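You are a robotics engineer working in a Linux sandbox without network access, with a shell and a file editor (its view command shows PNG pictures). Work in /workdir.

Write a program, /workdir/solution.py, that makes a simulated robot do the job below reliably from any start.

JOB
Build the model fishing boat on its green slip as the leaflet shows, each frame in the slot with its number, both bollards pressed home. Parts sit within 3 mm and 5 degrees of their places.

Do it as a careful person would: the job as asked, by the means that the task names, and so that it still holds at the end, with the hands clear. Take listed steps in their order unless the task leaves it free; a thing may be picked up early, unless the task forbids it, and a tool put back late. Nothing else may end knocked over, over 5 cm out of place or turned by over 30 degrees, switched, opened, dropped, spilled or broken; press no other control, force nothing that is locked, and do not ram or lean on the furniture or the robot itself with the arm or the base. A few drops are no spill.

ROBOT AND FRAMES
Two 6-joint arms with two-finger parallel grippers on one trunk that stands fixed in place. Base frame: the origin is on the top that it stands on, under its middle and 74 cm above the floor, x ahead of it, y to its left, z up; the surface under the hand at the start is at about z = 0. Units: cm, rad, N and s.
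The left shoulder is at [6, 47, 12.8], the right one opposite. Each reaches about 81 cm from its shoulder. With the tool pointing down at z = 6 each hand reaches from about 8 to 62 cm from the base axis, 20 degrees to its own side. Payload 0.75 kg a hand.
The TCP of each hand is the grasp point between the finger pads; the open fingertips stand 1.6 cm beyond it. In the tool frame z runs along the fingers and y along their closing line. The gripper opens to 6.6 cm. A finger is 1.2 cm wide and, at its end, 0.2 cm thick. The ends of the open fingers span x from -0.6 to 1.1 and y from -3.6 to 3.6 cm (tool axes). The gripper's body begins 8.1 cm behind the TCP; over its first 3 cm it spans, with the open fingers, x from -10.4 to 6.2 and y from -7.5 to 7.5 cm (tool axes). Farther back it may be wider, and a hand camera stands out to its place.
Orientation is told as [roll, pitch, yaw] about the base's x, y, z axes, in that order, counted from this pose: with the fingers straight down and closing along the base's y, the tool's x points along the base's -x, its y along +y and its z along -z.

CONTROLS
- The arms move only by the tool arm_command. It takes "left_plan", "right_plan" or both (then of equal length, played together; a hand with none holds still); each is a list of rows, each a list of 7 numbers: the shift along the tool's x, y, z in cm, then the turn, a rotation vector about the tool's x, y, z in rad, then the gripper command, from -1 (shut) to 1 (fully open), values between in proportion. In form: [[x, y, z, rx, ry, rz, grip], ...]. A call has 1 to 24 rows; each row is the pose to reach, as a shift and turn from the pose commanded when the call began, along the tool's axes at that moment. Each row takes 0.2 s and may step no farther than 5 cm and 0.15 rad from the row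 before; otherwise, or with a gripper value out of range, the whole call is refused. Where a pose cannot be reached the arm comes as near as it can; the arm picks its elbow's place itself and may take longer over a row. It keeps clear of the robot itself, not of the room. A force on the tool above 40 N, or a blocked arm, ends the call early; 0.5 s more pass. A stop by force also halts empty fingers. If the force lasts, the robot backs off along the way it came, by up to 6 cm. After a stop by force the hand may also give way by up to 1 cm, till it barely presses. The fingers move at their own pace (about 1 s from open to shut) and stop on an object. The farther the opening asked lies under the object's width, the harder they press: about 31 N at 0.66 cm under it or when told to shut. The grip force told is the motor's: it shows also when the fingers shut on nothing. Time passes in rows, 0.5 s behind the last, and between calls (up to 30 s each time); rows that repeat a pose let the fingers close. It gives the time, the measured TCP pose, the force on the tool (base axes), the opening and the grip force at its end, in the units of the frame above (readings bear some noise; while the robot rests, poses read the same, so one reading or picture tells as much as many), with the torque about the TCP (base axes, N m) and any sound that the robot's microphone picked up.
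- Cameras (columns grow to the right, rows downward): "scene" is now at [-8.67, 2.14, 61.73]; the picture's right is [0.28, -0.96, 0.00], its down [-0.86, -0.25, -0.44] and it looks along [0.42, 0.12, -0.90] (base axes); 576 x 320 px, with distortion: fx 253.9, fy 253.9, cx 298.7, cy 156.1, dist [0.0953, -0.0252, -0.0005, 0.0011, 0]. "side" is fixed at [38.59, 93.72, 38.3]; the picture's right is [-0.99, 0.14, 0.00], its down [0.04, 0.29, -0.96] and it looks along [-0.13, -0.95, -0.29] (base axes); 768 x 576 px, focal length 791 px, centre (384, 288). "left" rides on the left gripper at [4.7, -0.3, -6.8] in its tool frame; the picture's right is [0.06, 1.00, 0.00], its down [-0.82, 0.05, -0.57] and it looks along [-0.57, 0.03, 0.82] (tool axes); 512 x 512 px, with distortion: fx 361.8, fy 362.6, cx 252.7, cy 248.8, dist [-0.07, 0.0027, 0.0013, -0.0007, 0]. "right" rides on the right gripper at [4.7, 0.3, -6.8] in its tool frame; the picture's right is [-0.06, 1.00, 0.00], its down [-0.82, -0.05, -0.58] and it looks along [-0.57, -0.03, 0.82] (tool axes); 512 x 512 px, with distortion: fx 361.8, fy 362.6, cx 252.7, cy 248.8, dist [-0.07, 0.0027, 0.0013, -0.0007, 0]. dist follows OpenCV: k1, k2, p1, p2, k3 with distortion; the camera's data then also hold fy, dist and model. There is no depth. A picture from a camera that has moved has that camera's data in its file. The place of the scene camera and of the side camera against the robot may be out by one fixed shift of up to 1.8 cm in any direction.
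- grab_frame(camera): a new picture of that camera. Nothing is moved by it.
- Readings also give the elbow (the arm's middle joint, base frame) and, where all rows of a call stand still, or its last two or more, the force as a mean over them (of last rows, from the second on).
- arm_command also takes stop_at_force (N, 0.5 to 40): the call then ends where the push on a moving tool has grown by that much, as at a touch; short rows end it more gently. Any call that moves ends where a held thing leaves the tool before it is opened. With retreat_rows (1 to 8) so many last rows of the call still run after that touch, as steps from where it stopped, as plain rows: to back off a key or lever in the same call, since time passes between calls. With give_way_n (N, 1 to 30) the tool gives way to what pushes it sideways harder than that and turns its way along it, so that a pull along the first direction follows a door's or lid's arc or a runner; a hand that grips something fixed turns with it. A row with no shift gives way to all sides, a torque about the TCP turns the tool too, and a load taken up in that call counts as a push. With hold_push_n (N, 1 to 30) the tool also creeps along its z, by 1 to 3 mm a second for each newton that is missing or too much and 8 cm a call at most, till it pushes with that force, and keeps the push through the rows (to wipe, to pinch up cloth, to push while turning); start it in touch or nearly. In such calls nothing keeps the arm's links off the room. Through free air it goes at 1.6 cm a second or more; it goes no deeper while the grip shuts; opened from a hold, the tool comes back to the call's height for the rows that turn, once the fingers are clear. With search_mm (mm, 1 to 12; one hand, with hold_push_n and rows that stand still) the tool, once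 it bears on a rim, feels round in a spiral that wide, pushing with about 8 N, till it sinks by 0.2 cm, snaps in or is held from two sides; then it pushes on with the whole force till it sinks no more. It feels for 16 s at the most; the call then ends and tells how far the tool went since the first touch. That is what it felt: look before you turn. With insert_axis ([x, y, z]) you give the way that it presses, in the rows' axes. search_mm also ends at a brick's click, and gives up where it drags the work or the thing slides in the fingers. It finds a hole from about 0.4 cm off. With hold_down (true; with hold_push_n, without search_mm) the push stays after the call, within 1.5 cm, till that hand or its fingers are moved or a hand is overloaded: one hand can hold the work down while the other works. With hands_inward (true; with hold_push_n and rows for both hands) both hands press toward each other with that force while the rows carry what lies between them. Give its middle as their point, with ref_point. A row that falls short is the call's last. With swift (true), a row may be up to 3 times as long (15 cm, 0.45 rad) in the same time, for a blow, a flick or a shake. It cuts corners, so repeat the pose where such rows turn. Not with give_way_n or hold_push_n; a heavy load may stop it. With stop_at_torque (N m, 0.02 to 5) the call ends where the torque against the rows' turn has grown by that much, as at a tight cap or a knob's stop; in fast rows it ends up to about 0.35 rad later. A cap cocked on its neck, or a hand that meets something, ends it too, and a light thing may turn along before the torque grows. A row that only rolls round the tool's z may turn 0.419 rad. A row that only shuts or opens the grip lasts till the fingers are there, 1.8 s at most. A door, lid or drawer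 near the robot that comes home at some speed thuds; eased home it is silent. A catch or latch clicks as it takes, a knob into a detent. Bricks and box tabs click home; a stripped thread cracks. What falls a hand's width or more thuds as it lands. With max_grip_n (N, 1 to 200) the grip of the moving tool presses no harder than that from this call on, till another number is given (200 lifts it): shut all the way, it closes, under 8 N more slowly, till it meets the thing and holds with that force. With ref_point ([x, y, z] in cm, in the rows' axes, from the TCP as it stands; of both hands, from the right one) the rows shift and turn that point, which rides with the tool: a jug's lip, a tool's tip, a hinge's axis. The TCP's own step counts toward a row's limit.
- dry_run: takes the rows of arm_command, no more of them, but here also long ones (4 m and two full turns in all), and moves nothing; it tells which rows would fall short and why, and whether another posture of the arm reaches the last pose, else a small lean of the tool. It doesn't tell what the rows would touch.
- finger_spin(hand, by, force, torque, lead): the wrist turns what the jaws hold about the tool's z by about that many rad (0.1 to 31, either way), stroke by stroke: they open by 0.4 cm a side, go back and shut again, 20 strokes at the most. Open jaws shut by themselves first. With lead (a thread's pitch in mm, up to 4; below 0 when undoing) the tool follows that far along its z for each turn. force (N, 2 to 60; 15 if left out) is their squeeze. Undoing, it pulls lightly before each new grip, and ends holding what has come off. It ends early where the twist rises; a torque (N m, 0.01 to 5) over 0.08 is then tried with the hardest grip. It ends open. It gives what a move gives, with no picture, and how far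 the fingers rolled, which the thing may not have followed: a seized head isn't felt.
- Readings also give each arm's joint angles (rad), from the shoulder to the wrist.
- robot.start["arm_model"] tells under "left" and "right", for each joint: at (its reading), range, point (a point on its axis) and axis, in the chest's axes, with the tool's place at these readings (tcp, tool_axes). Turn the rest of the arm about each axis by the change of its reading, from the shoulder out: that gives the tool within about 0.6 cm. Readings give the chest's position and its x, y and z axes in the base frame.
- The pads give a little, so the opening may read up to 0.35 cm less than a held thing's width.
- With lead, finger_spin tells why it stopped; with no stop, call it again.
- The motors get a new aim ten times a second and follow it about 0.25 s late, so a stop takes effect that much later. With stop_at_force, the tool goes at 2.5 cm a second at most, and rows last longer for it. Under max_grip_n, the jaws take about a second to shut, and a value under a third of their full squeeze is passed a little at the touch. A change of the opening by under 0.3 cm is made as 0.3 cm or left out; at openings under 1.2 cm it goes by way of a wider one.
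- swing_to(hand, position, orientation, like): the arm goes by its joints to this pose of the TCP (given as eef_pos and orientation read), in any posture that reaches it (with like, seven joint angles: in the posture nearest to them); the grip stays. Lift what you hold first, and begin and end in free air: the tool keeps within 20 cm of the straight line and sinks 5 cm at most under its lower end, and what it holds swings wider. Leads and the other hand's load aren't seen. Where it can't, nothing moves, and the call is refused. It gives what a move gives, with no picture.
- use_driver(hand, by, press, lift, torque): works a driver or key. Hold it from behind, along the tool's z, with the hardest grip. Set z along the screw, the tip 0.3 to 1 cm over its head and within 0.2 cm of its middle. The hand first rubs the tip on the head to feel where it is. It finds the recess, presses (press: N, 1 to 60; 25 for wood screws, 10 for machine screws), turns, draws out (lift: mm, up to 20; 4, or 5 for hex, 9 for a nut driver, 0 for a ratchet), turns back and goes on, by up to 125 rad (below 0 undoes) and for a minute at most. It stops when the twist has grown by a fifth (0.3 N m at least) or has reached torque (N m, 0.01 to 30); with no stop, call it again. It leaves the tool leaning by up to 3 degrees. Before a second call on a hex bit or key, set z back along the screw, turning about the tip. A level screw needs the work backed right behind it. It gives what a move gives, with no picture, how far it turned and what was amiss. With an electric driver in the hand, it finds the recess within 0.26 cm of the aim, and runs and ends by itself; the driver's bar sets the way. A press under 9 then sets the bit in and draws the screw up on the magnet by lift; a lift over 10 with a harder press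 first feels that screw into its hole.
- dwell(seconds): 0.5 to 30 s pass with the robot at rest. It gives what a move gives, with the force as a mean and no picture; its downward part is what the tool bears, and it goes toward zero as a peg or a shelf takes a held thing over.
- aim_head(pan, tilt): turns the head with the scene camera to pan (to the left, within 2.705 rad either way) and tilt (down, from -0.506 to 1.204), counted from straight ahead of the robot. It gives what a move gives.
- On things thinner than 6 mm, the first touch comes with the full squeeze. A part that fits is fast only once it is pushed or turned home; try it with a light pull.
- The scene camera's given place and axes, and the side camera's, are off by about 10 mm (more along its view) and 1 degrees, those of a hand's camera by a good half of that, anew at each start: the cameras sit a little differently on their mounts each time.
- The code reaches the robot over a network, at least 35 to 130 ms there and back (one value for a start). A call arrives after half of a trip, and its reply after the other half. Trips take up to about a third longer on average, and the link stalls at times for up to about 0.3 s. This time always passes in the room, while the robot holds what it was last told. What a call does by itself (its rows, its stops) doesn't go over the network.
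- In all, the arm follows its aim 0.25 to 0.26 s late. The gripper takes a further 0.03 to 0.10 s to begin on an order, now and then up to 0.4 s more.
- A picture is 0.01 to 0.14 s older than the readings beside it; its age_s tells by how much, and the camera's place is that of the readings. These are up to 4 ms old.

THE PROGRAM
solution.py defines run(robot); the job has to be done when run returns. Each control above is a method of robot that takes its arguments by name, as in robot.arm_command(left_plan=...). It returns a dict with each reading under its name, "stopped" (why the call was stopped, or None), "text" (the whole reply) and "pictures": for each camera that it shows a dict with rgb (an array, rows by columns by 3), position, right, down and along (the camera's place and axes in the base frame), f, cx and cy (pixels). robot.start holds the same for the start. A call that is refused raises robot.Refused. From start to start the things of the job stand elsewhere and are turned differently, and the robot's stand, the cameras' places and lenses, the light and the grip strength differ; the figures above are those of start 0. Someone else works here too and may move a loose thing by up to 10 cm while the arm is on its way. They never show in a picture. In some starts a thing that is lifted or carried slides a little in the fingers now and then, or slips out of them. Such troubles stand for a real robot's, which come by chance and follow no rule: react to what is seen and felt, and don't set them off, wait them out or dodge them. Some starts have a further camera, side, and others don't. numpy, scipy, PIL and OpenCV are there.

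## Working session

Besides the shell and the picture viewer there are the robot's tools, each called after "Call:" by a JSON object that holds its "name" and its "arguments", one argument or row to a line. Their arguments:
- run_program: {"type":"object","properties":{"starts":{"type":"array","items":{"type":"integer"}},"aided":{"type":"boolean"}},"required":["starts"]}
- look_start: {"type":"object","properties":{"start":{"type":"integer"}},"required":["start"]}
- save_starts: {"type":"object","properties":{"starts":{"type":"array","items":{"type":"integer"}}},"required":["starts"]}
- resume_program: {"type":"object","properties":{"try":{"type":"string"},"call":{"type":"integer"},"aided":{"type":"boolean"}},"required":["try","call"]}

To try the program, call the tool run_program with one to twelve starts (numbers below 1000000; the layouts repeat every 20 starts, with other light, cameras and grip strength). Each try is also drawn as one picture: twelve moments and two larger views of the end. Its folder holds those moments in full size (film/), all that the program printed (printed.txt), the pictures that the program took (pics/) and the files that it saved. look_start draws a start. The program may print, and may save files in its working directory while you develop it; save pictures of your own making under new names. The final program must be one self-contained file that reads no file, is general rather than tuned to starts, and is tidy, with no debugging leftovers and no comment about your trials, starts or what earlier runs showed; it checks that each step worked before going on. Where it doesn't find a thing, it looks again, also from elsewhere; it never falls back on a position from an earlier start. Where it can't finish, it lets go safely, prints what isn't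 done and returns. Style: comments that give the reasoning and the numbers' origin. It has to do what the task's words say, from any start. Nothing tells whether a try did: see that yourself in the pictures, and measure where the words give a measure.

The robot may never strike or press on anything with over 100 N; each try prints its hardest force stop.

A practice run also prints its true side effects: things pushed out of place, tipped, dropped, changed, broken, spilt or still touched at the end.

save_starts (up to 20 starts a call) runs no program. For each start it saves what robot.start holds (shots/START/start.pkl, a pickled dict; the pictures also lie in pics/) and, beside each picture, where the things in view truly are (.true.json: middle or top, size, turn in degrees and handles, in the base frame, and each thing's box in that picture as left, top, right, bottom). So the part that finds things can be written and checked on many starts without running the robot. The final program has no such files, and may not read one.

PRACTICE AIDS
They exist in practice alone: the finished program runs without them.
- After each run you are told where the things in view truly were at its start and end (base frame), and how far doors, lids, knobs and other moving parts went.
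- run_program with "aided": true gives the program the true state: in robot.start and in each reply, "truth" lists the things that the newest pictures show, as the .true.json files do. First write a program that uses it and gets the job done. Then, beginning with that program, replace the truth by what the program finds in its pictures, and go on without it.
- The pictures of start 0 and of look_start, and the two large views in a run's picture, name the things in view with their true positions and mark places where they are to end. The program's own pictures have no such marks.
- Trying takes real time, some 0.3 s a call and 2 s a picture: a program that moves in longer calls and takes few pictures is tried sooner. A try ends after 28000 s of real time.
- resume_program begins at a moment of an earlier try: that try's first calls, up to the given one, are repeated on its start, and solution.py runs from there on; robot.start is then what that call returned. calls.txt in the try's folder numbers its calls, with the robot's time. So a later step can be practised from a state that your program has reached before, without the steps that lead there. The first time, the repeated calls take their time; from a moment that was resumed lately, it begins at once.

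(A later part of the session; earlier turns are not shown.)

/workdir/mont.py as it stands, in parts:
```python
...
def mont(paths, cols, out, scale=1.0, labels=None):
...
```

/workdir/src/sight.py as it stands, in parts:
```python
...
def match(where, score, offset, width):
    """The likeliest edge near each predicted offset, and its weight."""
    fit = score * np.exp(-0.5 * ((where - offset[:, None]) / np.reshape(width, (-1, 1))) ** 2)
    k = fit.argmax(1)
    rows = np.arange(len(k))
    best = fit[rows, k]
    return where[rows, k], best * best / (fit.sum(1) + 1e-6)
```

Call:
{"name": "run_program", "arguments": {
  "starts": [140,142,143,144,147,148,151,152,153,154,156,157]
}}

```text
start 140: the program ran to its end; ended at 2122 s after 1270 calls; force stops 0; side effects: none; picture: runs/039_start140/film.png
truly, at the start (base frame, cm): boat keel middle [46.3, 4.9, 5.4], turned -90.0 degrees; red dot frame middle [25.7, 38.5, 3.5], turned 0.0 degrees; orange dot frame middle [41.3, 38.5, 3.5], turned 0.0 degrees; yellow dot frame middle [30.9, 38.5, 3.5], turned 0.0 degrees; green dot frame middle [46.5, 38.5, 3.5], turned 0.0 degrees; blue dot frame middle [36.1, 38.5, 3.5], turned 0.0 degrees; purple dot frame middle [20.5, 38.5, 3.5], turned 0.0 degrees; deck stringer middle [35.5, 25.8, 2.2], turned 0.0 degrees; deck stringer middle [35.5, 29.4, 2.2], turned 0.0 degrees; boat deck middle [36.7, 5.0, 2.7], turned -90.0 degrees; white wheelhouse middle [42.0, -19.1, 3.0], turned -109.0 degrees; wheelhouse roof middle [29.7, -28.7, 1.5], turned 3.0 degrees; hatch cover middle [50.5, -34.6, 1.2], turned 1.0 degrees; boat funnel middle [36.8, -26.6, 3.8], turned -56.0 degrees; tall mast middle [25.0, -17.5, 7.2], turned -90.0 degrees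; short mast middle [25.0, -22.5, 5.4], turned -90.0 degrees
truly, at the end (base frame, cm): boat keel middle [23.0, 5.0, 7.6], turned -90.0 degrees; red dot frame middle [23.1, 16.1, 8.1], turned -90.0 degrees; orange dot frame middle [23.1, 11.7, 8.1], turned 90.0 degrees; yellow dot frame middle [23.1, 7.3, 8.1], turned -90.0 degrees; green dot frame middle [23.0, 2.9, 8.1], turned 90.0 degrees; blue dot frame middle [23.0, -1.4, 8.1], turned -90.0 degrees; purple dot frame middle [23.0, -5.8, 8.1], turned -90.0 degrees; deck stringer middle [20.5, 7.3, 10.3], turned -90.0 degrees; deck stringer middle [25.6, 7.3, 10.3], turned -90.0 degrees; boat deck middle [23.0, 5.2, 11.6], turned -90.0 degrees; white wheelhouse middle [23.1, 10.6, 13.2], turned 90.0 degrees; wheelhouse roof middle [23.1, 10.6, 15.2], turned -90.0 degrees; hatch cover middle [23.1, 0.6, 12.3], turned 90.0 degrees; boat funnel middle [23.0, 5.4, 14.0], turned 96.0 degrees; tall mast middle [23.0, -4.0, 17.4], turned -120.0 degrees; short mast middle [23.1, 16.0, 15.6], turned -120.0 degrees
keel: it is not where it was
deck: it does not go in
The boat is built.

start 142: the program ran to its end; ended at 2186 s after 1207 calls; force stops 0; side effects: none; picture: runs/039_start142/film.png
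truly, at the start (base frame, cm): boat keel middle [51.3, -5.1, 5.4], turned -90.0 degrees; red dot frame middle [30.7, 28.5, 3.5], turned 0.0 degrees; orange dot frame middle [46.3, 28.5, 3.5], turned 0.0 degrees; yellow dot frame middle [35.9, 28.5, 3.5], turned 0.0 degrees; green dot frame middle [51.5, 28.5, 3.5], turned 0.0 degrees; blue dot frame middle [41.1, 28.5, 3.5], turned 0.0 degrees; purple dot frame middle [25.5, 28.5, 3.5], turned 0.0 degrees; deck stringer middle [40.5, 15.8, 2.2], turned 0.0 degrees; deck stringer middle [40.5, 19.4, 2.2], turned 0.0 degrees; boat deck middle [41.7, -5.0, 2.7], turned -90.0 degrees; white wheelhouse middle [46.8, -27.2, 3.0], turned 0.0 degrees; wheelhouse roof middle [43.8, -48.4, 1.2], turned -11.0 degrees; hatch cover middle [34.7, -32.8, 1.5], turned 83.0 degrees; boat funnel middle [52.5, -40.7, 3.8], turned 44.0 degrees; tall mast middle [30.0, -27.5, 7.2], turned -90.0 degrees; short mast middle [30.0, -32.5, 5.4], turned -90.0 degrees
truly, at the end (base frame, cm): boat keel middle [28.1, -5.1, 7.6], turned -90.0 degrees; red dot frame middle [28.1, 6.0, 8.1], turned 90.0 degrees; orange dot frame middle [28.1, 1.6, 8.1], turned 90.0 degrees; yellow dot frame middle [28.1, -2.8, 8.1], turned -90.0 degrees; green dot frame middle [28.1, -7.2, 8.1], turned 90.0 degrees; blue dot frame middle [28.1, -11.6, 8.1], turned -90.0 degrees; purple dot frame middle [28.1, -16.0, 8.1], turned -90.0 degrees; deck stringer middle [25.5, -2.8, 10.3], turned -90.0 degrees; deck stringer middle [30.6, -2.9, 10.3], turned -90.0 degrees; boat deck middle [28.1, -4.9, 11.6], turned -90.0 degrees; white wheelhouse middle [28.1, 0.5, 13.2], turned 90.0 degrees; wheelhouse roof middle [28.1, 0.5, 15.2], turned -90.0 degrees;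 hatch cover middle [28.1, -9.5, 12.3], turned -90.0 degrees; boat funnel middle [28.1, -4.7, 14.0], turned 177.0 degrees; tall mast middle [28.1, -14.1, 17.4], turned 121.0 degrees; short mast middle [28.1, 5.9, 15.6], turned 71.0 degrees
frame 6: it is not where it was
The boat is built.

start 143: the program ran to its end; ended at 1857 s after 1032 calls; force stops 0; side effects: none; picture: runs/039_start143/film.png
truly, at the start (base frame, cm): boat keel middle [46.3, -10.1, 5.4], turned -90.0 degrees; red dot frame middle [25.7, 23.5, 3.5], turned 0.0 degrees; orange dot frame middle [41.3, 23.5, 3.5], turned 0.0 degrees; yellow dot frame middle [30.9, 23.5, 3.5], turned 0.0 degrees; green dot frame middle [46.5, 23.5, 3.5], turned 0.0 degrees; blue dot frame middle [36.1, 23.5, 3.5], turned 0.0 degrees; purple dot frame middle [20.5, 23.5, 3.5], turned 0.0 degrees; deck stringer middle [35.5, 10.8, 2.2], turned 0.0 degrees; deck stringer middle [35.5, 14.4, 2.2], turned 0.0 degrees; boat deck middle [36.7, -10.0, 2.7], turned -90.0 degrees; white wheelhouse middle [43.5, -34.5, 3.0], turned -90.0 degrees; wheelhouse roof middle [41.3, -49.7, 1.5], turned 90.0 degrees; hatch cover middle [31.3, -39.3, 1.5], turned 171.0 degrees; boat funnel middle [30.3, -47.1, 3.8], turned 175.0 degrees; tall mast middle [25.0, -32.5, 7.2], turned -90.0 degrees; short mast middle [25.0, -37.5, 5.4], turned -90.0 degrees
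truly, at the end (base frame, cm): boat keel middle [23.0, -10.2, 7.6], turned -90.0 degrees; red dot frame middle [23.0, 0.9, 8.1], turned -89.0 degrees; orange dot frame middle [23.0, -3.5, 8.1], turned 91.0 degrees; yellow dot frame middle [23.0, -7.9, 8.1], turned 90.0 degrees; green dot frame middle [23.0, -12.3, 8.1], turned -90.0 degrees; blue dot frame middle [23.0, -16.7, 8.1], turned -90.0 degrees; purple dot frame middle [23.0, -21.0, 8.1], turned -90.0 degrees; deck stringer middle [20.5, -7.9, 10.3], turned -90.0 degrees; deck stringer middle [25.6, -7.8, 10.3], turned -90.0 degrees; boat deck middle [23.1, -10.1, 11.6], turned -90.0 degrees; white wheelhouse middle [23.1, -4.7, 13.2], turned -90.0 degrees; wheelhouse roof middle [23.1, -4.7, 15.2], turned -90.0 degrees; hatch cover middle [23.1, -14.7, 12.3], turned 90.0 degrees; boat funnel middle [23.0, -9.9, 14.0], turned 101.0 degrees; tall mast middle [23.0, -19.3, 17.4], turned 122.0 degrees; short mast middle [23.1, 0.7, 15.6], turned 75.0 degrees
The boat is built.

start 144: the program ran to its end; ended at 1975 s after 1071 calls; force stops 0; side effects: none; picture: runs/039_start144/film.png
truly, at the start (base frame, cm): boat keel middle [51.3, -10.1, 5.4], turned -90.0 degrees; red dot frame middle [30.7, 23.5, 3.5], turned 0.0 degrees; orange dot frame middle [46.3, 23.5, 3.5], turned 0.0 degrees; yellow dot frame middle [35.9, 23.5, 3.5], turned 0.0 degrees; green dot frame middle [51.5, 23.5, 3.5], turned 0.0 degrees; blue dot frame middle [41.1, 23.5, 3.5], turned 0.0 degrees; purple dot frame middle [25.5, 23.5, 3.5], turned 0.0 degrees; deck stringer middle [40.5, 10.8, 2.2], turned 0.0 degrees; deck stringer middle [40.5, 14.4, 2.2], turned 0.0 degrees; boat deck middle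 [41.7, -10.0, 2.7], turned -90.0 degrees; white wheelhouse middle [48.4, -36.6, 3.0], turned 98.0 degrees; wheelhouse roof middle [39.0, -43.9, 1.5], turned -112.0 degrees; hatch cover middle [51.6, -46.8, 1.8], turned 100.0 degrees; boat funnel middle [35.5, -51.4, 3.8], turned 80.0 degrees; tall mast middle [30.0, -32.5, 7.2], turned -90.0 degrees; short mast middle [30.0, -37.5, 5.4], turned -90.0 degrees
truly, at the end (base frame, cm): boat keel middle [28.1, -10.0, 7.6], turned -90.0 degrees; red dot frame middle [28.1, 1.1, 8.1], turned -90.0 degrees; orange dot frame middle [28.1, -3.3, 8.1], turned 90.0 degrees; yellow dot frame middle [28.1, -7.7, 8.1], turned 90.0 degrees; green dot frame middle [28.1, -12.1, 8.1], turned -90.0 degrees; blue dot frame middle [28.1, -16.4, 8.1], turned -90.0 degrees; purple dot frame middle [28.1, -20.8, 8.1], turned -90.0 degrees; deck stringer middle [25.5, -7.6, 10.3], turned -90.0 degrees; deck stringer middle [30.7, -7.6, 10.3], turned -90.0 degrees; boat deck middle [28.1, -9.8, 11.6], turned -90.0 degrees; white wheelhouse middle [28.2, -4.4, 13.2], turned 90.0 degrees; wheelhouse roof middle [28.2, -4.4, 15.2], turned 90.0 degrees; hatch cover middle [28.2, -14.4, 12.3], turned 90.0 degrees; boat funnel middle [28.1, -9.6, 14.0], turned -98.0 degrees; tall mast middle [28.1, -19.0, 17.4], turned 180.0 degrees; short mast middle [28.1, 1.0, 15.6], turned -151.0 degrees
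The boat is built.

start 147: the program ran to its end; ended at 4333 s after 1999 calls; force stops 8, the hardest at 42 N; side effects: none; picture: runs/039_start147/film.png
truly, at the start (base frame, cm): boat keel middle [51.3, -5.1, 5.4], turned -90.0 degrees; red dot frame middle [30.7, 28.5, 3.5], turned 0.0 degrees; orange dot frame middle [46.3, 28.5, 3.5], turned 0.0 degrees; yellow dot frame middle [35.9, 28.5, 3.5], turned 0.0 degrees; green dot frame middle [51.5, 28.5, 3.5], turned 0.0 degrees; blue dot frame middle [41.1, 28.5, 3.5], turned 0.0 degrees; purple dot frame middle [25.5, 28.5, 3.5], turned 0.0 degrees; deck stringer middle [40.5, 15.8, 2.2], turned 0.0 degrees; deck stringer middle [40.5, 19.4, 2.2], turned 0.0 degrees; boat deck middle [41.7, -5.0, 2.7], turned -90.0 degrees; white wheelhouse middle [48.5, -29.5, 3.0], turned -90.0 degrees; wheelhouse roof middle [32.7, -46.5, 1.5], turned 99.0 degrees; hatch cover middle [49.1, -42.0, 2.0], turned 11.0 degrees; boat funnel middle [34.2, -34.3, 3.8], turned 48.0 degrees; tall mast middle [30.0, -27.5, 7.2], turned -90.0 degrees; short mast middle [30.0, -32.5, 5.4], turned -90.0 degrees
truly, at the end (base frame, cm): boat keel middle [28.1, -5.1, 7.6], turned -90.0 degrees; red dot frame middle [28.1, 6.0, 8.1], turned -91.0 degrees; orange dot frame middle [28.1, 1.6, 8.1], turned 89.0 degrees; yellow dot frame middle [28.1, -2.8, 8.1], turned -91.0 degrees; green dot frame middle [28.1, -7.2, 8.1], turned 90.0 degrees; blue dot frame middle [28.1, -11.6, 8.1], turned -90.0 degrees; purple dot frame middle [28.1, -16.0, 8.1], turned -90.0 degrees; deck stringer middle [25.5, -2.6, 10.3], turned -90.0 degrees; deck stringer middle [30.7, -2.6, 10.3], turned -90.0 degrees;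 boat deck middle [28.1, -4.9, 11.6], turned -90.0 degrees; white wheelhouse middle [28.1, 0.4, 13.2], turned -90.0 degrees; wheelhouse roof middle [28.1, 0.4, 15.2], turned 90.0 degrees; hatch cover middle [28.1, -9.5, 12.3], turned 90.0 degrees; boat funnel middle [28.1, -4.7, 14.0], turned -10.0 degrees; tall mast middle [-2.9, -27.1, 0.4], turned -170.0 degrees; short mast middle [28.0, 5.9, 15.6], turned 47.0 degrees
tall mast: it is not where it was
tall mast: the left arm stopped short: stopped in row 6 (left hand): the force on the tool passed its limit at 41 N (the readings are from after the stop); the commanded pose is now the measured one
tall mast: the left arm stopped short: stopped in row 3 (left hand): the force on the tool passed its limit at 40 N (the readings are from after the stop); the commanded pose is now the measured one
tall mast: the left arm stopped short: stopped in row 6 (left hand): the force on the tool passed its limit at 41 N (the readings are from after the stop); the commanded pose is now the measured one
tall mast: the left arm stopped short: stopped in row 6 (left hand): the force on the tool passed its limit at 40 N (the readings are from after the stop); the commanded pose is now the measured one
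tall mast: the left arm stopped short: stopped in row 5 (left hand): the force on the tool passed its limit at 42 N (the readings are from after the stop); the commanded pose is now the measured one
tall mast: the left arm stopped short: stopped in row 6 (left hand): the force on the tool passed its limit at 40 N (the readings are from after the stop); the commanded pose is now the measured one
tall mast: the left arm stopped short: stopped in row 6 (left hand): the force on the tool passed its limit at 40 N (the readings are from after the stop); the commanded pose is now the measured one
tall mast: the left arm stopped short: stopped in row 6 (left hand): the force on the tool passed its limit at 40 N (the readings are from after the stop); the commanded pose is now the measured one
wheelhouse: it is nowhere to be seen
wheelhouse: it is nowhere to be seen
wheelhouse: it is nowhere to be seen
wheelhouse: it is nowhere to be seen
wheelhouse: it is nowhere to be seen
wheelhouse: it is nowhere to be seen
wheelhouse: it is nowhere to be seen
wheelhouse: it is nowhere to be seen
wheelhouse: it is nowhere to be seen
Not done: wheelhouse, roof, tall mast

start 148: the program ran to its end; ended at 2275 s after 1279 calls; force stops 0; side effects: none; picture: runs/039_start148/film.png
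truly, at the start (base frame, cm): boat keel middle [51.3, 4.9, 5.4], turned -90.0 degrees; red dot frame middle [30.7, 38.5, 3.5], turned 0.0 degrees; orange dot frame middle [46.3, 38.5, 3.5], turned 0.0 degrees; yellow dot frame middle [35.9, 38.5, 3.5], turned 0.0 degrees; green dot frame middle [51.5, 38.5, 3.5], turned 0.0 degrees; blue dot frame middle [41.1, 38.5, 3.5], turned 0.0 degrees; purple dot frame middle [25.5, 38.5, 3.5], turned 0.0 degrees; deck stringer middle [40.5, 25.8, 2.2], turned 0.0 degrees; deck stringer middle [40.5, 29.4, 2.2], turned 0.0 degrees; boat deck middle [41.7, 5.0, 2.7], turned -90.0 degrees; white wheelhouse middle [48.5, -19.5, 3.0], turned -90.0 degrees; wheelhouse roof middle [39.0, -20.6, 2.1], turned -27.0 degrees; hatch cover middle [35.4, -35.5, 1.5], turned 113.0 degrees; boat funnel middle [42.7, -40.7, 1.0], turned -176.0 degrees; tall mast middle [30.0, -17.5, 7.2], turned -90.0 degrees; short mast middle [30.0, -22.5, 5.4], turned -90.0 degrees
truly, at the end (base frame, cm): boat keel middle [28.0, 4.8, 7.6], turned -90.0 degrees; red dot frame middle [28.0, 15.9, 8.1], turned -90.0 degrees; orange dot frame middle [28.0, 11.5, 8.1], turned 90.0 degrees; yellow dot frame middle [28.0, 7.1, 8.1], turned -89.0 degrees; green dot frame middle [28.0, 2.7, 8.1], turned 91.0 degrees; blue dot frame middle [28.0, -1.7, 8.1], turned -90.0 degrees; purple dot frame middle [28.1, -6.1, 8.1], turned 90.0 degrees; deck stringer middle [25.5, 7.2, 10.3], turned -90.0 degrees; deck stringer middle [30.6, 7.1, 10.3], turned -90.0 degrees; boat deck middle [28.0, 4.9, 11.6], turned -90.0 degrees; white wheelhouse middle [28.0, 10.3, 13.2], turned -90.0 degrees; wheelhouse roof middle [28.1, 10.3, 15.2], turned -90.0 degrees;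 hatch cover middle [28.0, 0.4, 12.3], turned 90.0 degrees; boat funnel middle [28.0, 5.1, 14.0], turned 79.0 degrees; tall mast middle [28.1, -4.3, 17.4], turned 150.0 degrees; short mast middle [28.0, 15.7, 15.6], turned -103.0 degrees
bollard 2: it does not go home
short mast: it does not go down
The boat is built.

start 151: the program ran to its end; ended at 2166 s after 1229 calls; force stops 0; side effects: none; picture: runs/039_start151/film.png
truly, at the start (base frame, cm): boat keel middle [51.3, -5.1, 5.4], turned -90.0 degrees; red dot frame middle [30.7, 28.5, 3.5], turned 0.0 degrees; orange dot frame middle [46.3, 28.5, 3.5], turned 0.0 degrees; yellow dot frame middle [35.9, 28.5, 3.5], turned 0.0 degrees; green dot frame middle [51.5, 28.5, 3.5], turned 0.0 degrees; blue dot frame middle [41.1, 28.5, 3.5], turned 0.0 degrees; purple dot frame middle [25.5, 28.5, 3.5], turned 0.0 degrees; deck stringer middle [40.5, 15.8, 2.2], turned 0.0 degrees; deck stringer middle [40.5, 19.4, 2.2], turned 0.0 degrees; boat deck middle [41.7, -5.0, 2.7], turned -90.0 degrees; white wheelhouse middle [40.3, -40.8, 3.0], turned -78.0 degrees; wheelhouse roof middle [53.2, -48.2, 1.1], turned 1.0 degrees; hatch cover middle [52.2, -29.8, 1.5], turned 127.0 degrees; boat funnel middle [41.7, -50.0, 1.0], turned -5.0 degrees; tall mast middle [30.0, -27.5, 7.2], turned -90.0 degrees; short mast middle [30.0, -32.5, 5.4], turned -90.0 degrees
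truly, at the end (base frame, cm): boat keel middle [28.0, -4.8, 7.6], turned -90.0 degrees; red dot frame middle [28.0, 6.3, 8.1], turned -90.0 degrees; orange dot frame middle [28.0, 1.9, 8.1], turned 90.0 degrees; yellow dot frame middle [28.0, -2.5, 8.1], turned -90.0 degrees; green dot frame middle [28.0, -7.0, 8.1], turned 90.0 degrees; purple dot frame middle [28.0, -15.7, 8.1], turned -90.0 degrees; deck stringer middle [25.5, -2.6, 10.3], turned -90.0 degrees; deck stringer middle [30.6, -2.4, 10.3], turned -90.0 degrees; boat deck middle [28.0, -4.8, 11.6], turned -90.0 degrees; white wheelhouse middle [28.0, 0.6, 13.2], turned -90.0 degrees; wheelhouse roof middle [28.0, 0.6, 15.2], turned -90.0 degrees; hatch cover middle [28.0, -9.4, 12.3], turned 90.0 degrees; boat funnel middle [28.0, -4.6, 14.0], turned -159.0 degrees; tall mast middle [28.0, -14.0, 17.4], turned 163.0 degrees; short mast middle [28.0, 6.0, 15.6], turned -161.0 degrees; black bollard middle [28.0, 9.2, 12.3], turned -173.0 degrees
deck: it does not go in
The boat is built.

start 152: the program ran to its end; ended at 2200 s after 1230 calls; force stops 0; side effects: none; picture: runs/039_start152/film.png
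truly, at the start (base frame, cm): boat keel middle [51.3, -5.1, 5.4], turned -90.0 degrees; red dot frame middle [30.7, 28.5, 3.5], turned 0.0 degrees; orange dot frame middle [46.3, 28.5, 3.5], turned 0.0 degrees; yellow dot frame middle [35.9, 28.5, 3.5], turned 0.0 degrees; green dot frame middle [51.5, 28.5, 3.5], turned 0.0 degrees; blue dot frame middle [41.1, 28.5, 3.5], turned 0.0 degrees; purple dot frame middle [25.5, 28.5, 3.5], turned 0.0 degrees; deck stringer middle [40.5, 15.8, 2.2], turned 0.0 degrees; deck stringer middle [40.5, 19.4, 2.2], turned 0.0 degrees; boat deck middle [41.7, -5.0, 2.7], turned -90.0 degrees; white wheelhouse middle [52.1, -30.6, 3.0], turned 178.0 degrees; wheelhouse roof middle [52.7, -47.6, 1.4], turned 71.0 degrees; hatch cover middle [36.1, -45.1, 1.5], turned -81.0 degrees; boat funnel middle [33.9, -27.3, 3.8], turned 156.0 degrees; tall mast middle [30.0, -27.5, 7.2], turned -90.0 degrees; short mast middle [30.0, -32.5, 5.4], turned -90.0 degrees
truly, at the end (base frame, cm): boat keel middle [28.0, -5.1, 7.6], turned -90.0 degrees; red dot frame middle [28.0, 6.0, 8.1], turned -90.0 degrees; orange dot frame middle [28.0, 1.6, 8.1], turned 90.0 degrees; yellow dot frame middle [28.0, -2.8, 8.1], turned -89.0 degrees; green dot frame middle [28.0, -7.2, 8.1], turned 91.0 degrees; blue dot frame middle [28.0, -11.6, 8.1], turned -90.0 degrees; purple dot frame middle [28.0, -16.0, 8.1], turned -89.0 degrees; deck stringer middle [25.5, -2.9, 10.3], turned -90.0 degrees; deck stringer middle [30.6, -2.7, 10.3], turned -90.0 degrees; boat deck middle [28.0, -4.9, 11.6], turned -90.0 degrees; white wheelhouse middle [28.1, 0.5, 13.2], turned -90.0 degrees; wheelhouse roof middle [28.1, 0.5, 15.2], turned -90.0 degrees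; hatch cover middle [28.1, -9.5, 12.3], turned -90.0 degrees; boat funnel middle [28.1, -4.7, 14.0], turned 90.0 degrees; tall mast middle [28.0, -14.1, 17.4], turned -122.0 degrees; short mast middle [28.1, 5.9, 15.6], turned 63.0 degrees
tall mast: it has turned in the fingers
The boat is built.

start 153: the program ran to its end; ended at 2444 s after 1392 calls; force stops 0; side effects: none; picture: runs/039_start153/film.png
truly, at the start (base frame, cm): boat keel middle [51.3, -0.1, 5.4], turned -90.0 degrees; red dot frame middle [30.7, 33.5, 3.5], turned 0.0 degrees; orange dot frame middle [46.3, 33.5, 3.5], turned 0.0 degrees; yellow dot frame middle [35.9, 33.5, 3.5], turned 0.0 degrees; green dot frame middle [51.5, 33.5, 3.5], turned 0.0 degrees; blue dot frame middle [41.1, 33.5, 3.5], turned 0.0 degrees; purple dot frame middle [25.5, 33.5, 3.5], turned 0.0 degrees; deck stringer middle [40.5, 20.8, 2.2], turned 0.0 degrees; deck stringer middle [40.5, 24.4, 2.2], turned 0.0 degrees; boat deck middle [41.7, 0.0, 2.7], turned -90.0 degrees; white wheelhouse middle [46.0, -24.9, 3.0], turned -15.0 degrees; wheelhouse roof middle [39.4, -43.0, 1.3], turned 100.0 degrees; hatch cover middle [36.7, -28.7, 1.5], turned 41.0 degrees; boat funnel middle [53.0, -45.4, 1.0], turned -179.0 degrees; tall mast middle [30.0, -22.5, 7.2], turned -90.0 degrees; short mast middle [30.0, -27.5, 5.4], turned -90.0 degrees
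truly, at the end (base frame, cm): boat keel middle [28.0, 0.0, 7.6], turned -90.0 degrees; red dot frame middle [28.0, 11.2, 8.1], turned -90.0 degrees; orange dot frame middle [28.0, 6.7, 8.1], turned 90.0 degrees; yellow dot frame middle [28.0, 2.3, 8.1], turned -90.0 degrees; green dot frame middle [28.0, -2.0, 8.1], turned 90.0 degrees; blue dot frame middle [28.0, -6.4, 8.1], turned 90.0 degrees; purple dot frame middle [28.0, -10.8, 8.1], turned -90.0 degrees; deck stringer middle [25.4, 2.2, 10.3], turned -90.0 degrees; deck stringer middle [30.6, 2.4, 10.3], turned -90.0 degrees; boat deck middle [28.0, 0.2, 11.6], turned -90.0 degrees; white wheelhouse middle [28.0, 5.6, 13.2], turned 90.0 degrees; wheelhouse roof middle [28.1, 5.6, 15.2], turned -90.0 degrees; hatch cover middle [28.0, -4.4, 12.3], turned 90.0 degrees; boat funnel middle [28.0, 0.4, 14.0], turned 49.0 degrees; tall mast middle [28.0, -9.0, 17.4], turned -126.0 degrees; short mast middle [28.0, 11.0, 15.6], turned 48.0 degrees
deck: it does not go in
deck: it does not go in
The boat is built.

start 154: the program ran to its end; ended at 1802 s after 1039 calls; force stops 0; side effects: none; picture: runs/039_start154/film.png
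truly, at the start (base frame, cm): boat keel middle [51.3, -10.1, 5.4], turned -90.0 degrees; red dot frame middle [30.7, 23.5, 3.5], turned 0.0 degrees; orange dot frame middle [46.3, 23.5, 3.5], turned 0.0 degrees; yellow dot frame middle [35.9, 23.5, 3.5], turned 0.0 degrees; green dot frame middle [51.5, 23.5, 3.5], turned 0.0 degrees; blue dot frame middle [41.1, 23.5, 3.5], turned 0.0 degrees; purple dot frame middle [25.5, 23.5, 3.5], turned 0.0 degrees; deck stringer middle [40.5, 10.8, 2.2], turned 0.0 degrees; deck stringer middle [40.5, 14.4, 2.2], turned 0.0 degrees; boat deck middle [41.7, -10.0, 2.7], turned -90.0 degrees; white wheelhouse middle [51.2, -35.2, 3.0], turned -154.0 degrees; wheelhouse roof middle [43.0, -51.8, 1.5], turned 51.0 degrees; hatch cover middle [36.7, -38.0, 1.5], turned 149.0 degrees; boat funnel middle [43.7, -33.2, 3.8], turned -128.0 degrees; tall mast middle [30.0, -32.5, 7.2], turned -90.0 degrees; short mast middle [30.0, -37.5, 5.4], turned -90.0 degrees
truly, at the end (base frame, cm): boat keel middle [28.1, -10.0, 7.6], turned -90.0 degrees; red dot frame middle [28.1, 1.1, 8.1], turned -90.0 degrees; orange dot frame middle [28.1, -3.4, 8.1], turned 90.0 degrees; yellow dot frame middle [28.1, -7.7, 8.1], turned 90.0 degrees; green dot frame middle [28.1, -12.1, 8.1], turned -90.0 degrees; blue dot frame middle [28.1, -16.5, 8.1], turned -90.0 degrees; purple dot frame middle [28.1, -20.9, 8.1], turned -90.0 degrees; deck stringer middle [25.5, -7.8, 10.3], turned -90.0 degrees; deck stringer middle [30.7, -7.8, 10.3], turned -90.0 degrees; boat deck middle [28.1, -9.9, 11.6], turned -90.0 degrees; white wheelhouse middle [28.1, -4.5, 13.2], turned -90.0 degrees; wheelhouse roof middle [28.1, -4.5, 15.2], turned 90.0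 degrees; hatch cover middle [28.1, -14.5, 12.3], turned -90.0 degrees; boat funnel middle [28.1, -9.7, 14.0], turned 146.0 degrees; tall mast middle [28.1, -19.1, 17.4], turned 177.0 degrees; short mast middle [28.1, 0.9, 15.6], turned -164.0 degrees
The boat is built.

start 156: the program ran to its end; ended at 1996 s after 1090 calls; force stops 0; side effects: none; picture: runs/039_start156/film.png
truly, at the start (base frame, cm): boat keel middle [51.3, -5.1, 5.4], turned -90.0 degrees; red dot frame middle [30.7, 28.5, 3.5], turned 0.0 degrees; orange dot frame middle [46.3, 28.5, 3.5], turned 0.0 degrees; yellow dot frame middle [35.9, 28.5, 3.5], turned 0.0 degrees; green dot frame middle [51.5, 28.5, 3.5], turned 0.0 degrees; blue dot frame middle [41.1, 28.5, 3.5], turned 0.0 degrees; purple dot frame middle [25.5, 28.5, 3.5], turned 0.0 degrees; deck stringer middle [40.5, 15.8, 2.2], turned 0.0 degrees; deck stringer middle [40.5, 19.4, 2.2], turned 0.0 degrees; boat deck middle [41.7, -5.0, 2.7], turned -90.0 degrees; white wheelhouse middle [52.6, -35.7, 3.0], turned -147.0 degrees; wheelhouse roof middle [46.7, -45.5, 1.5], turned 140.0 degrees; hatch cover middle [41.2, -33.1, 1.5], turned 21.0 degrees; boat funnel middle [34.2, -30.3, 3.8], turned -87.0 degrees; tall mast middle [30.0, -27.5, 7.2], turned -90.0 degrees; short mast middle [30.0, -32.5, 5.4], turned -90.0 degrees
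truly, at the end (base frame, cm): boat keel middle [28.0, -4.9, 7.6], turned -90.0 degrees; red dot frame middle [28.1, 6.2, 8.1], turned -90.0 degrees; orange dot frame middle [28.1, 1.8, 8.1], turned 90.0 degrees; yellow dot frame middle [28.1, -2.6, 8.1], turned 90.0 degrees; green dot frame middle [28.0, -7.0, 8.1], turned 90.0 degrees; blue dot frame middle [28.0, -11.4, 8.1], turned -90.0 degrees; purple dot frame middle [28.0, -15.8, 8.1], turned -90.0 degrees; deck stringer middle [25.5, -2.6, 10.3], turned -90.0 degrees; deck stringer middle [30.6, -2.5, 10.3], turned -90.0 degrees; boat deck middle [28.1, -4.8, 11.6], turned -90.0 degrees; white wheelhouse middle [28.1, 0.6, 13.2], turned -90.0 degrees; wheelhouse roof middle [28.1, 0.6, 15.2], turned -90.0 degrees; hatch cover middle [28.0, -9.4, 12.3], turned 90.0 degrees; boat funnel middle [28.1, -4.6, 14.0], turned -164.0 degrees; tall mast middle [28.1, -14.0, 17.4], turned 120.0 degrees; short mast middle [28.1, 6.0, 15.6], turned 58.0 degrees
hatch: it does not go down
The boat is built.

start 157: the program ran to its end; ended at 3609 s after 1004 calls; force stops 0; side effects: none; picture: runs/039_start157/film.png
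truly, at the start (base frame, cm): boat keel middle [51.3, 4.9, 5.4], turned -90.0 degrees; red dot frame middle [30.7, 38.5, 3.5], turned 0.0 degrees; orange dot frame middle [46.3, 38.5, 3.5], turned 0.0 degrees; yellow dot frame middle [35.9, 38.5, 3.5], turned 0.0 degrees; green dot frame middle [51.5, 38.5, 3.5], turned 0.0 degrees; blue dot frame middle [41.1, 38.5, 3.5], turned 0.0 degrees; purple dot frame middle [25.5, 38.5, 3.5], turned 0.0 degrees; deck stringer middle [40.5, 25.8, 2.2], turned 0.0 degrees; deck stringer middle [40.5, 29.4, 2.2], turned 0.0 degrees; boat deck middle [41.7, 5.0, 2.7], turned -90.0 degrees; white wheelhouse middle [46.9, -36.6, 3.0], turned -164.0 degrees; wheelhouse roof middle [47.3, -27.1, 2.0], turned -166.0 degrees; hatch cover middle [39.5, -34.9, 1.5], turned -91.0 degrees; boat funnel middle [34.5, -22.4, 3.8], turned 104.0 degrees; tall mast middle [30.0, -17.5, 7.2], turned -90.0 degrees; short mast middle [30.0, -22.5, 5.4], turned -90.0 degrees
truly, at the end (base frame, cm): boat keel middle [51.3, 5.0, 5.4], turned -90.0 degrees; red dot frame middle [30.7, 38.5, 3.5], turned 0.0 degrees; orange dot frame middle [46.3, 38.5, 3.5], turned 0.0 degrees; yellow dot frame middle [35.9, 38.5, 3.5], turned 0.0 degrees; green dot frame middle [51.5, 38.5, 3.5], turned 0.0 degrees; blue dot frame middle [41.1, 38.5, 3.5], turned 0.0 degrees; purple dot frame middle [25.5, 38.5, 3.5], turned 0.0 degrees; deck stringer middle [40.5, 25.8, 2.2], turned 0.0 degrees; deck stringer middle [40.5, 29.4, 2.2], turned 0.0 degrees; boat deck middle [41.7, 5.0, 2.7], turned -90.0 degrees; white wheelhouse middle [46.9, -36.6, 3.0], turned -164.0 degrees; wheelhouse roof middle [47.3, -27.1, 2.0], turned -166.0 degrees; hatch cover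 middle [39.5, -34.9, 1.5], turned -91.0 degrees; boat funnel middle [34.5, -22.4, 3.8], turned 104.0 degrees; tall mast middle [30.0, -17.5, 7.2], turned -90.0 degrees; short mast middle [30.0, -22.5, 5.4], turned -90.0 degrees
keel: the left arm stopped short: stopped in row 8 (left hand): the held thing left the tool; the commanded pose is now the measured one
The keel has left the fingers.
keel: it is nowhere to be seen
keel: it is nowhere to be seen
keel: it is nowhere to be seen
keel: it is nowhere to be seen
keel: it is nowhere to be seen
keel: it is nowhere to be seen
keel: it is nowhere to be seen
keel: it is nowhere to be seen
Not done: keel, frame 1, frame 2, frame 3, frame 4, frame 5, frame 6, stringer 1, stringer 2, deck, wheelhouse, hatch, funnel, roof, bollard 1, bollard 2, tall mast, short mast
```

```bash
cd /workdir && diff -q final.py solution.py; ls runs/ | tr '\n' ' '; echo; ls runs/039_start157 runs/039_start157/film; ls runs/039_start157/pics | wc -l; sed -n 95,150p runs/039_start157/calls.txt | tr '\n' ';'; df -h /workdir | tail -1
```

```text
017_start0 017_start1 017_start11 017_start13 017_start18 017_start19 017_start2 017_start3 017_start4 017_start8 037_start102 038_start121 038_start122 038_start123 038_start125 038_start126 038_start128 038_start129 038_start130 038_start132 038_start135 038_start138 038_start139 039_start140 039_start142 039_start143 039_start144 039_start147 039_start148 039_start151 039_start152 039_start153 039_start154 039_start156 039_start157 
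runs/039_start157:
calls.txt
film
film.png
pics
printed.txt
solution.py

runs/039_start157/film:
00_0s.png
01_60s.png
02_169s.png
03_304s.png
04_482s.png
05_936s.png
06_1165s.png
07_1611s.png
08_2009s.png
09_2486s.png
10_3414s.png
11_3609s.png
780
95 253.9 s grab_frame;96 262.9 s arm_command;97 265.0 s arm_command;98 270.8 s arm_command;99 272.2 s arm_command;100 272.2 s grab_frame;101 281.1 s arm_command;102 282.3 s arm_command;103 287.3 s arm_command;104 287.4 s grab_frame;105 295.2 s arm_command;106 295.3 s grab_frame;107 304.3 s arm_command;108 306.0 s arm_command;109 306.1 s grab_frame;110 312.1 s arm_command;111 312.2 s grab_frame;112 321.6 s arm_command;113 322.7 s arm_command;114 328.3 s arm_command;115 330.8 s arm_command;116 330.9 s grab_frame;117 339.6 s arm_command;118 339.6 s grab_frame;119 345.7 s arm_command;120 349.5 s arm_command;121 349.6 s grab_frame;122 358.8 s arm_command;123 358.8 s grab_frame;124 367.6 s arm_command;125 369.9 s arm_command;126 370.0 s grab_frame;127 378.8 s arm_command;128 384.3 s arm_command;129 385.7 s arm_command;130 385.7 s grab_frame;131 394.9 s arm_command;132 397.0 s arm_command;133 400.7 s arm_command;134 400.8 s grab_frame;135 410.1 s arm_command;136 412.7 s arm_command;137 417.7 s arm_command;138 417.7 s grab_frame;139 425.4 s arm_command;140 425.5 s grab_frame;141 429.4 s arm_command;142 429.4 s grab_frame;143 436.7 s arm_command;144 436.7 s grab_frame;145 445.6 s arm_command;146 446.8 s arm_command;147 446.9 s grab_frame;148 455.3 s arm_command;149 456.1 s arm_command;150 456.1 s grab_frame;/dev/vda        252G   17G   65G  21% /
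```

View /workdir/runs/039_start147/film.png

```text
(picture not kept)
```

```bash
cd /workdir && ls runs/039_start147/pics | head -12; ls runs/039_start147/pics | wc -l; cat runs/039_start147/pics/$(ls runs/039_start147/pics | grep json | sed -n 200p); echo; cat mont.py; awk '$2>1560 && $2<2000' runs/039_start147/calls.txt | awk '{printf "%s:%s:%s ", $1,$2,substr($4,1,2)}' | cut -c1-3500
```

```text
000_left.json
000_left.png
000_right.json
000_right.png
000_scene.json
000_scene.png
000_side.json
000_side.png
004_scene.json
004_scene.png
007_left.json
007_left.png
1348
{"position": [50.59, -9.01, 33.56], "right": [-0.3053, -0.8989, -0.3142], "down": [-0.9522, 0.2924, 0.0889], "along": [0.012, 0.3263, -0.9452], "f": 361.8, "cx": 252.7, "cy": 248.8, "fy": 362.6, "dist": [-0.07, 0.0027, 0.0013, -0.0007, 0], "model": "radial", "age_s": 0.033}
import cv2, numpy as np, sys
def mont(paths, cols, out, scale=1.0, labels=None):
    ims=[cv2.imread(p) if isinstance(p,str) else p for p in paths]
    ims=[cv2.resize(i,None,fx=scale,fy=scale,interpolation=cv2.INTER_CUBIC if scale>1 else cv2.INTER_AREA) for i in ims]
    h=max(i.shape[0] for i in ims); w=max(i.shape[1] for i in ims)
    rows=(len(ims)+cols-1)//cols
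    M=np.zeros((rows*h,cols*w,3),np.uint8)
    for k,i in enumerate(ims):
        M[k//cols*h:k//cols*h+i.shape[0],k%cols*w:k%cols*w+i.shape[1]]=i
        if labels: cv2.putText(M,str(labels[k]),(k%cols*w+4,k//cols*h+16),0,0.5,(0,255,255),1)
    cv2.imwrite(out,M)
887:1560.7:ar 888:1562.1:ar 889:1562.1:gr 890:1562.5:gr 891:1564.0:ar 892:1564.0:gr 893:1564.3:gr 894:1567.0:ar 895:1568.2:ar 896:1570.0:ar 897:1570.1:gr 898:1570.5:gr 899:1576.5:ar 900:1579.2:ar 901:1582.0:ar 902:1585.4:ar 903:1585.4:gr 904:1588.7:ar 905:1595.5:ar 906:1595.6:gr 907:1599.7:ar 908:1599.8:gr 909:1601.9:ar 910:1603.0:ar 911:1604.2:ar 912:1605.4:ar 913:1606.5:ar 914:1606.6:gr 915:1608.8:ar 916:1610.1:ar 917:1611.5:ar 918:1612.9:ar 919:1614.3:ar 920:1615.6:ar 921:1617.0:ar 922:1618.3:ar 923:1622.3:ar 924:1622.3:gr 925:1623.4:gr 926:1624.8:gr 927:1632.1:ar 928:1634.0:ar 929:1636.0:ar 930:1641.3:ar 931:1641.3:gr 932:1643.7:ar 933:1643.7:gr 934:1645.7:ar 935:1647.1:ar 936:1648.0:ar 937:1650.3:ar 938:1650.3:gr 939:1654.2:ar 940:1654.3:gr 941:1656.9:ar 942:1658.7:ar 943:1666.3:ar 944:1666.4:gr 945:1672.7:ar 946:1672.8:gr 947:1676.1:ar 948:1677.3:ar 949:1678.4:ar 950:1679.6:ar 951:1680.8:ar 952:1681.9:ar 953:1683.1:ar 954:1684.2:ar 955:1685.4:ar 956:1686.5:ar 957:1687.7:ar 958:1688.8:ar 959:1690.0:ar 960:1691.2:ar 961:1692.3:ar 962:1693.5:ar 963:1693.5:gr 964:1695.8:gr 965:1698.1:ar 966:1699.3:ar 967:1700.4:ar 968:1701.6:ar 969:1702.8:ar 970:1703.9:ar 971:1705.1:ar 972:1706.2:ar 973:1706.3:gr 974:1706.7:gr 975:1708.7:ar 976:1709.9:ar 977:1711.2:ar 978:1712.4:ar 979:1713.6:ar 980:1714.7:ar 981:1716.1:ar 982:1717.2:ar 983:1718.6:ar 984:1718.7:gr 985:1721.1:gr 986:1722.6:ar 987:1724.1:ar 988:1724.2:gr 989:1725.9:gr 990:1727.7:ar 991:1727.8:gr 992:1729.5:gr 993:1747.3:ar 994:1748.1:sw 995:1748.1:gr 996:1748.9:gr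 997:1752.2:ar 998:1752.3:gr 999:1753.4:gr 1000:1756.6:ar 1001:1757.8:ar 1002:1759.0:ar 1003:1759.0:gr 1004:1759.9:gr 1005:1762.0:ar 1006:1763.2:ar 1007:1764.4:ar 1008:1765.5:ar 1009:1766.7:ar 1010:1767.8:ar 1011:1769.0:ar 1012:1770.2:ar 1013:1770.2:gr 1014:1770.6:gr 1015:1772.1:ar 1016:1773.6:ar 1017:1773.7:gr 1018:1774.3:gr 1019:1776.1:ar 1020:1776.2:gr 1021:1776.8:gr 1022:1793.3:ar 1023:1794.0:sw 1024:1794.1:gr 1025:1797.4:gr 1026:1798.8:ar 1027:1798.9:gr 1028:1799.6:gr 1029:1801.0:ar 1030:1802.2:ar 1031:1803.9:ar 1032:1804.0:gr 1033:1805.1:gr 1034:1813.1:ar 1035:1813.8:ar 1036:1815.0:ar 1037:1816.4:ar 1038:1816.5:gr 1039:1821.4:dw 1040:1825.7:ar 1041:1826.5:sw 1042:1827.3:sw 1043:1828.6:ar 1044:1834.9:ar 1045:1834.9:gr 1046:1843.8:ar 1047:1843.8:gr 1048:1849.4:ar 1049:1849.4:gr 1050:1854.3:ar 1051:1854.4:gr 1052:1861.4:ar 1053:1866.3:ar 1054:1866.3:gr 1055:1876.8:ar 1056:1876.8:gr 1057:1883.6:ar 1058:1888.0:ar 1059:1888.0:gr 1060:1893.4:ar 1061:1893.5:gr 1062:1898.2:ar 1063:1898.3:gr 1064:1901.8:ar 1065:1901.9:gr 1066:1907.9:ar 1067:1910.1:ar 1068:1910.2:gr 1069:1915.0:ar 1070:1915.0:gr 1071:1922.7:ar 1072:1922.8:gr 1073:1927.1:ar 1074:1927.1:gr 1075:1930.4:ar 1076:1930.5:gr 1077:1935.8:ar 1078:1935.8:gr 1079:1942.0:ar 1080:1942.0:gr 1081:1948.6:ar 1082:1948.7:gr 1083:1954.2:ar 1084:1954.3:gr 1085:1960.8:ar 1086:1966.2:ar 1087:1968.4:ar 1088:1968.4:gr 1089:1974.1:ar 1090:1974.1:gr 1091:1980.8:ar 1092:1986.2:ar 1093:1987.4:ar 1094:1987.5:gr 1095:1990.8:ar 1096:1990.8:gr 1097:1994.7:ar 1098:1994.7:gr 1099:1999.1:ar 1100:1999.2:gr 
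```

```bash
cd /workdir && cat > pm.py <<'E'
"""pm.py RUN START lo hi cols scale [step]: montage of a run's pictures by call number"""
import sys,glob,os,re
from mont import mont
run,st,lo,hi,cols,scale=sys.argv[1:7]; step=int(sys.argv[7]) if len(sys.argv)>7 else 1
fs=sorted((int(re.match(r'\d+',os.path.basename(f)).group()),f) for f in glob.glob(f'runs/{run}_start{st}/pics/*.png'))
fs=[(n,f) for n,f in fs if int(lo)<=n<=int(hi)][::step]
print([n for n,f in fs]); mont([f for n,f in fs],int(cols),'v/a.png',float(scale),[os.path.basename(f)[:-4] for n,f in fs])
E
python pm.py 039 147 938 1040 6 0.62
```

```text
[938, 944, 945, 948, 949, 951, 952, 956, 957, 962, 965, 967, 973, 983, 984, 985, 991, 993, 998, 1000, 1004, 1006, 1023, 1024, 1033, 1034]
```

View /workdir/v/a.png

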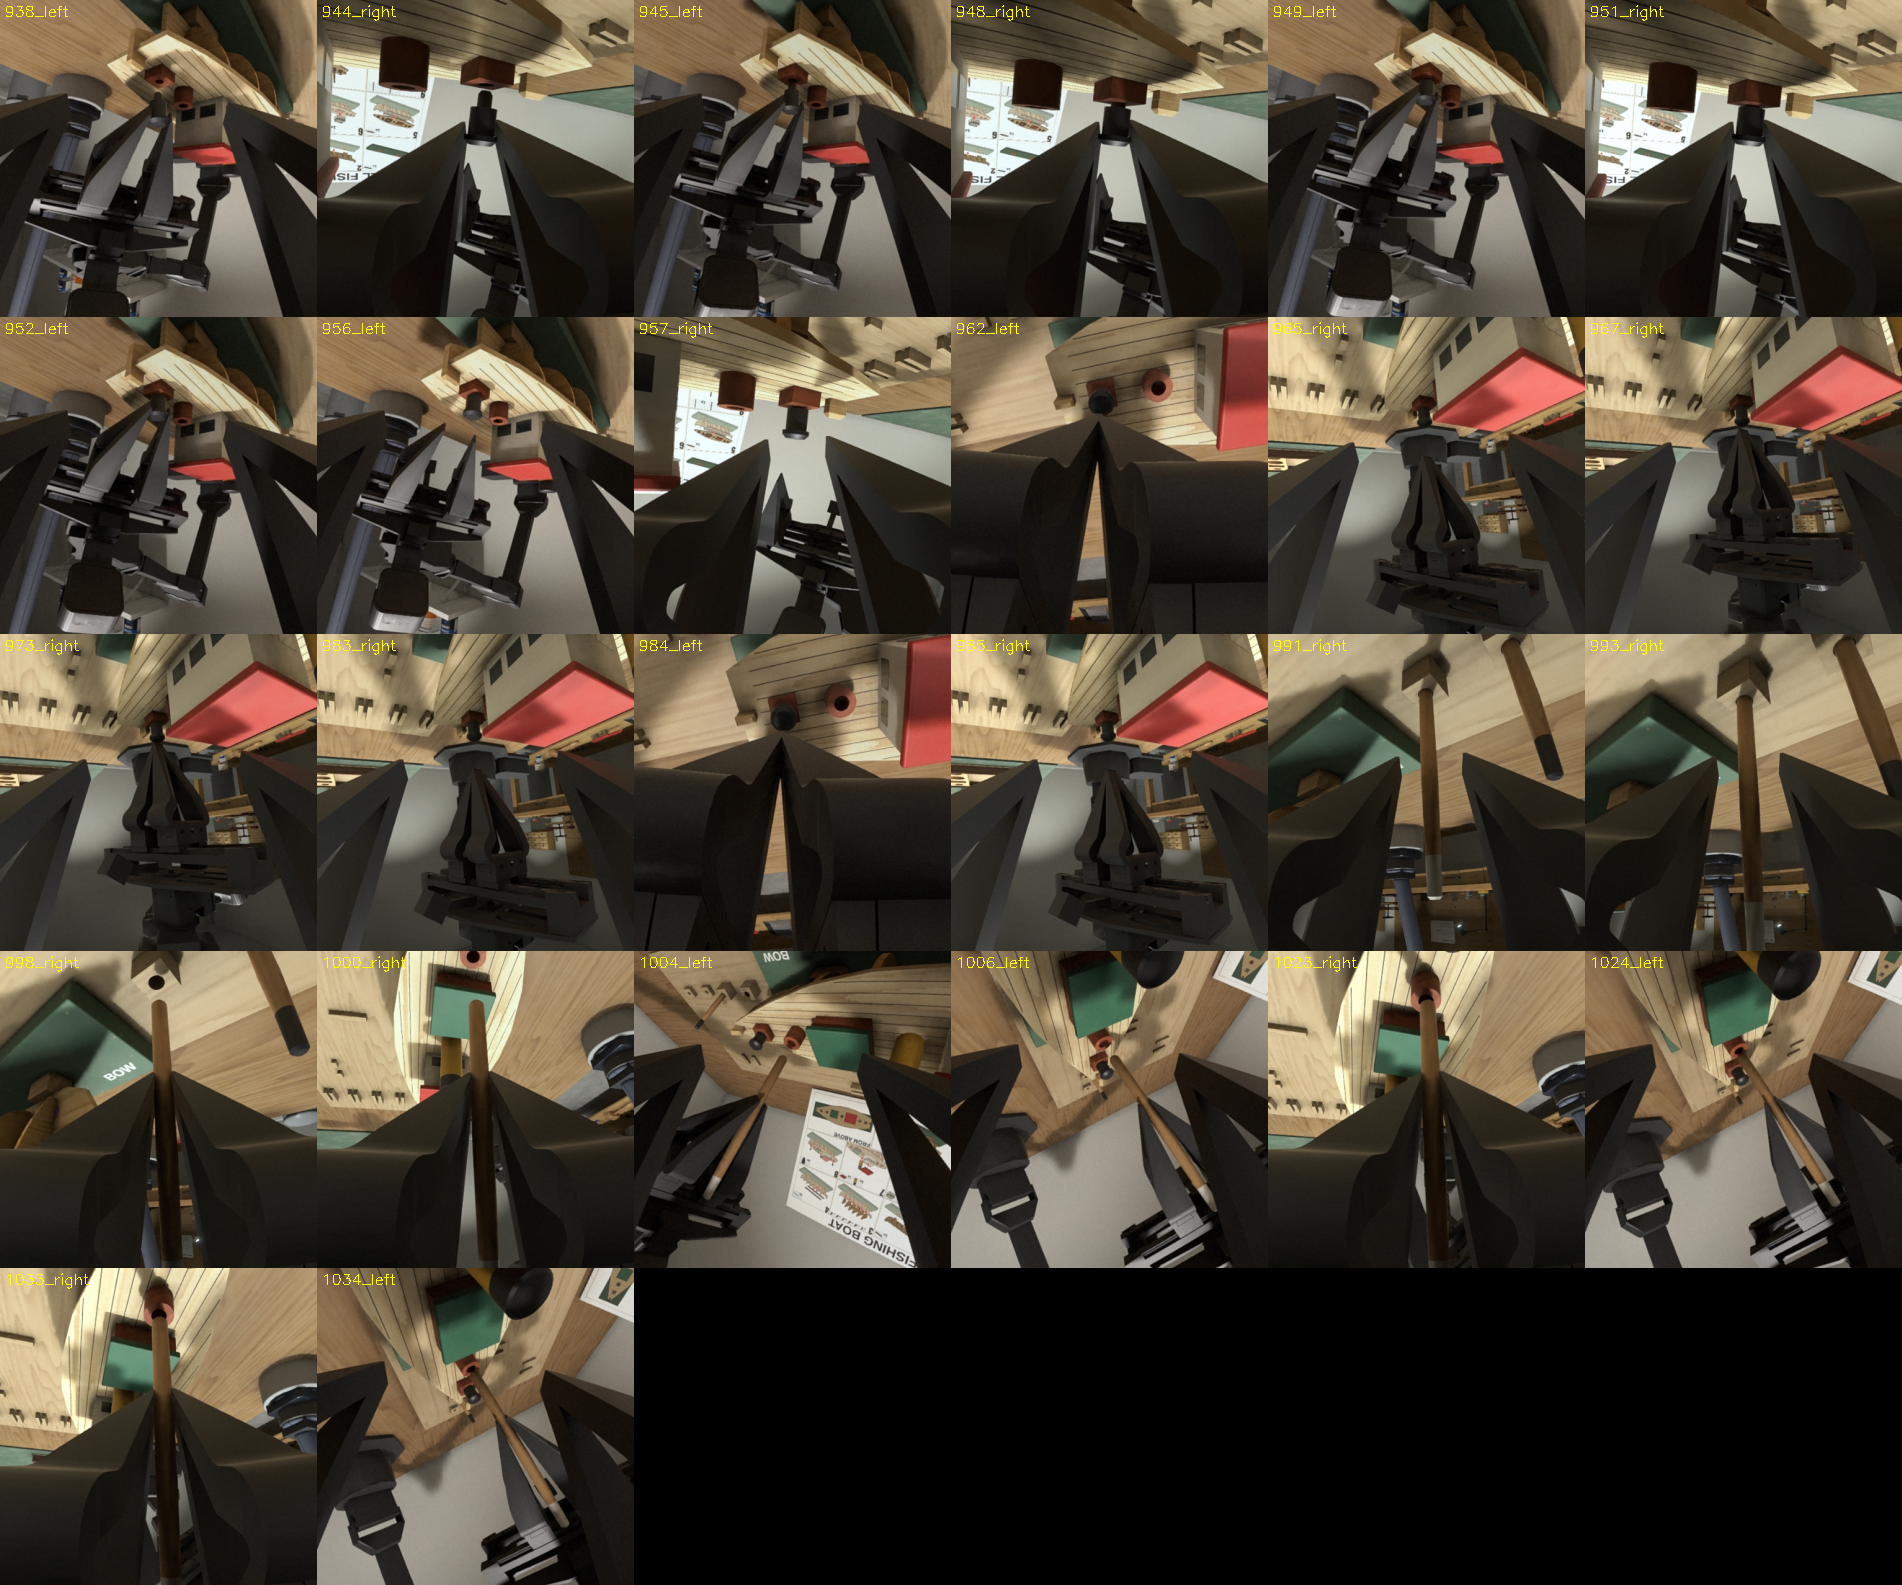

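```bash
cd /workdir && python pm.py 039 147 1035 1112 6 0.62
```

```text
[1044, 1045, 1048, 1049, 1052, 1053, 1056, 1057, 1059, 1060, 1064, 1065, 1074, 1075, 1078, 1079, 1081, 1082, 1085, 1086, 1088, 1089, 1093, 1094, 1099, 1107, 1109, 1111]
```

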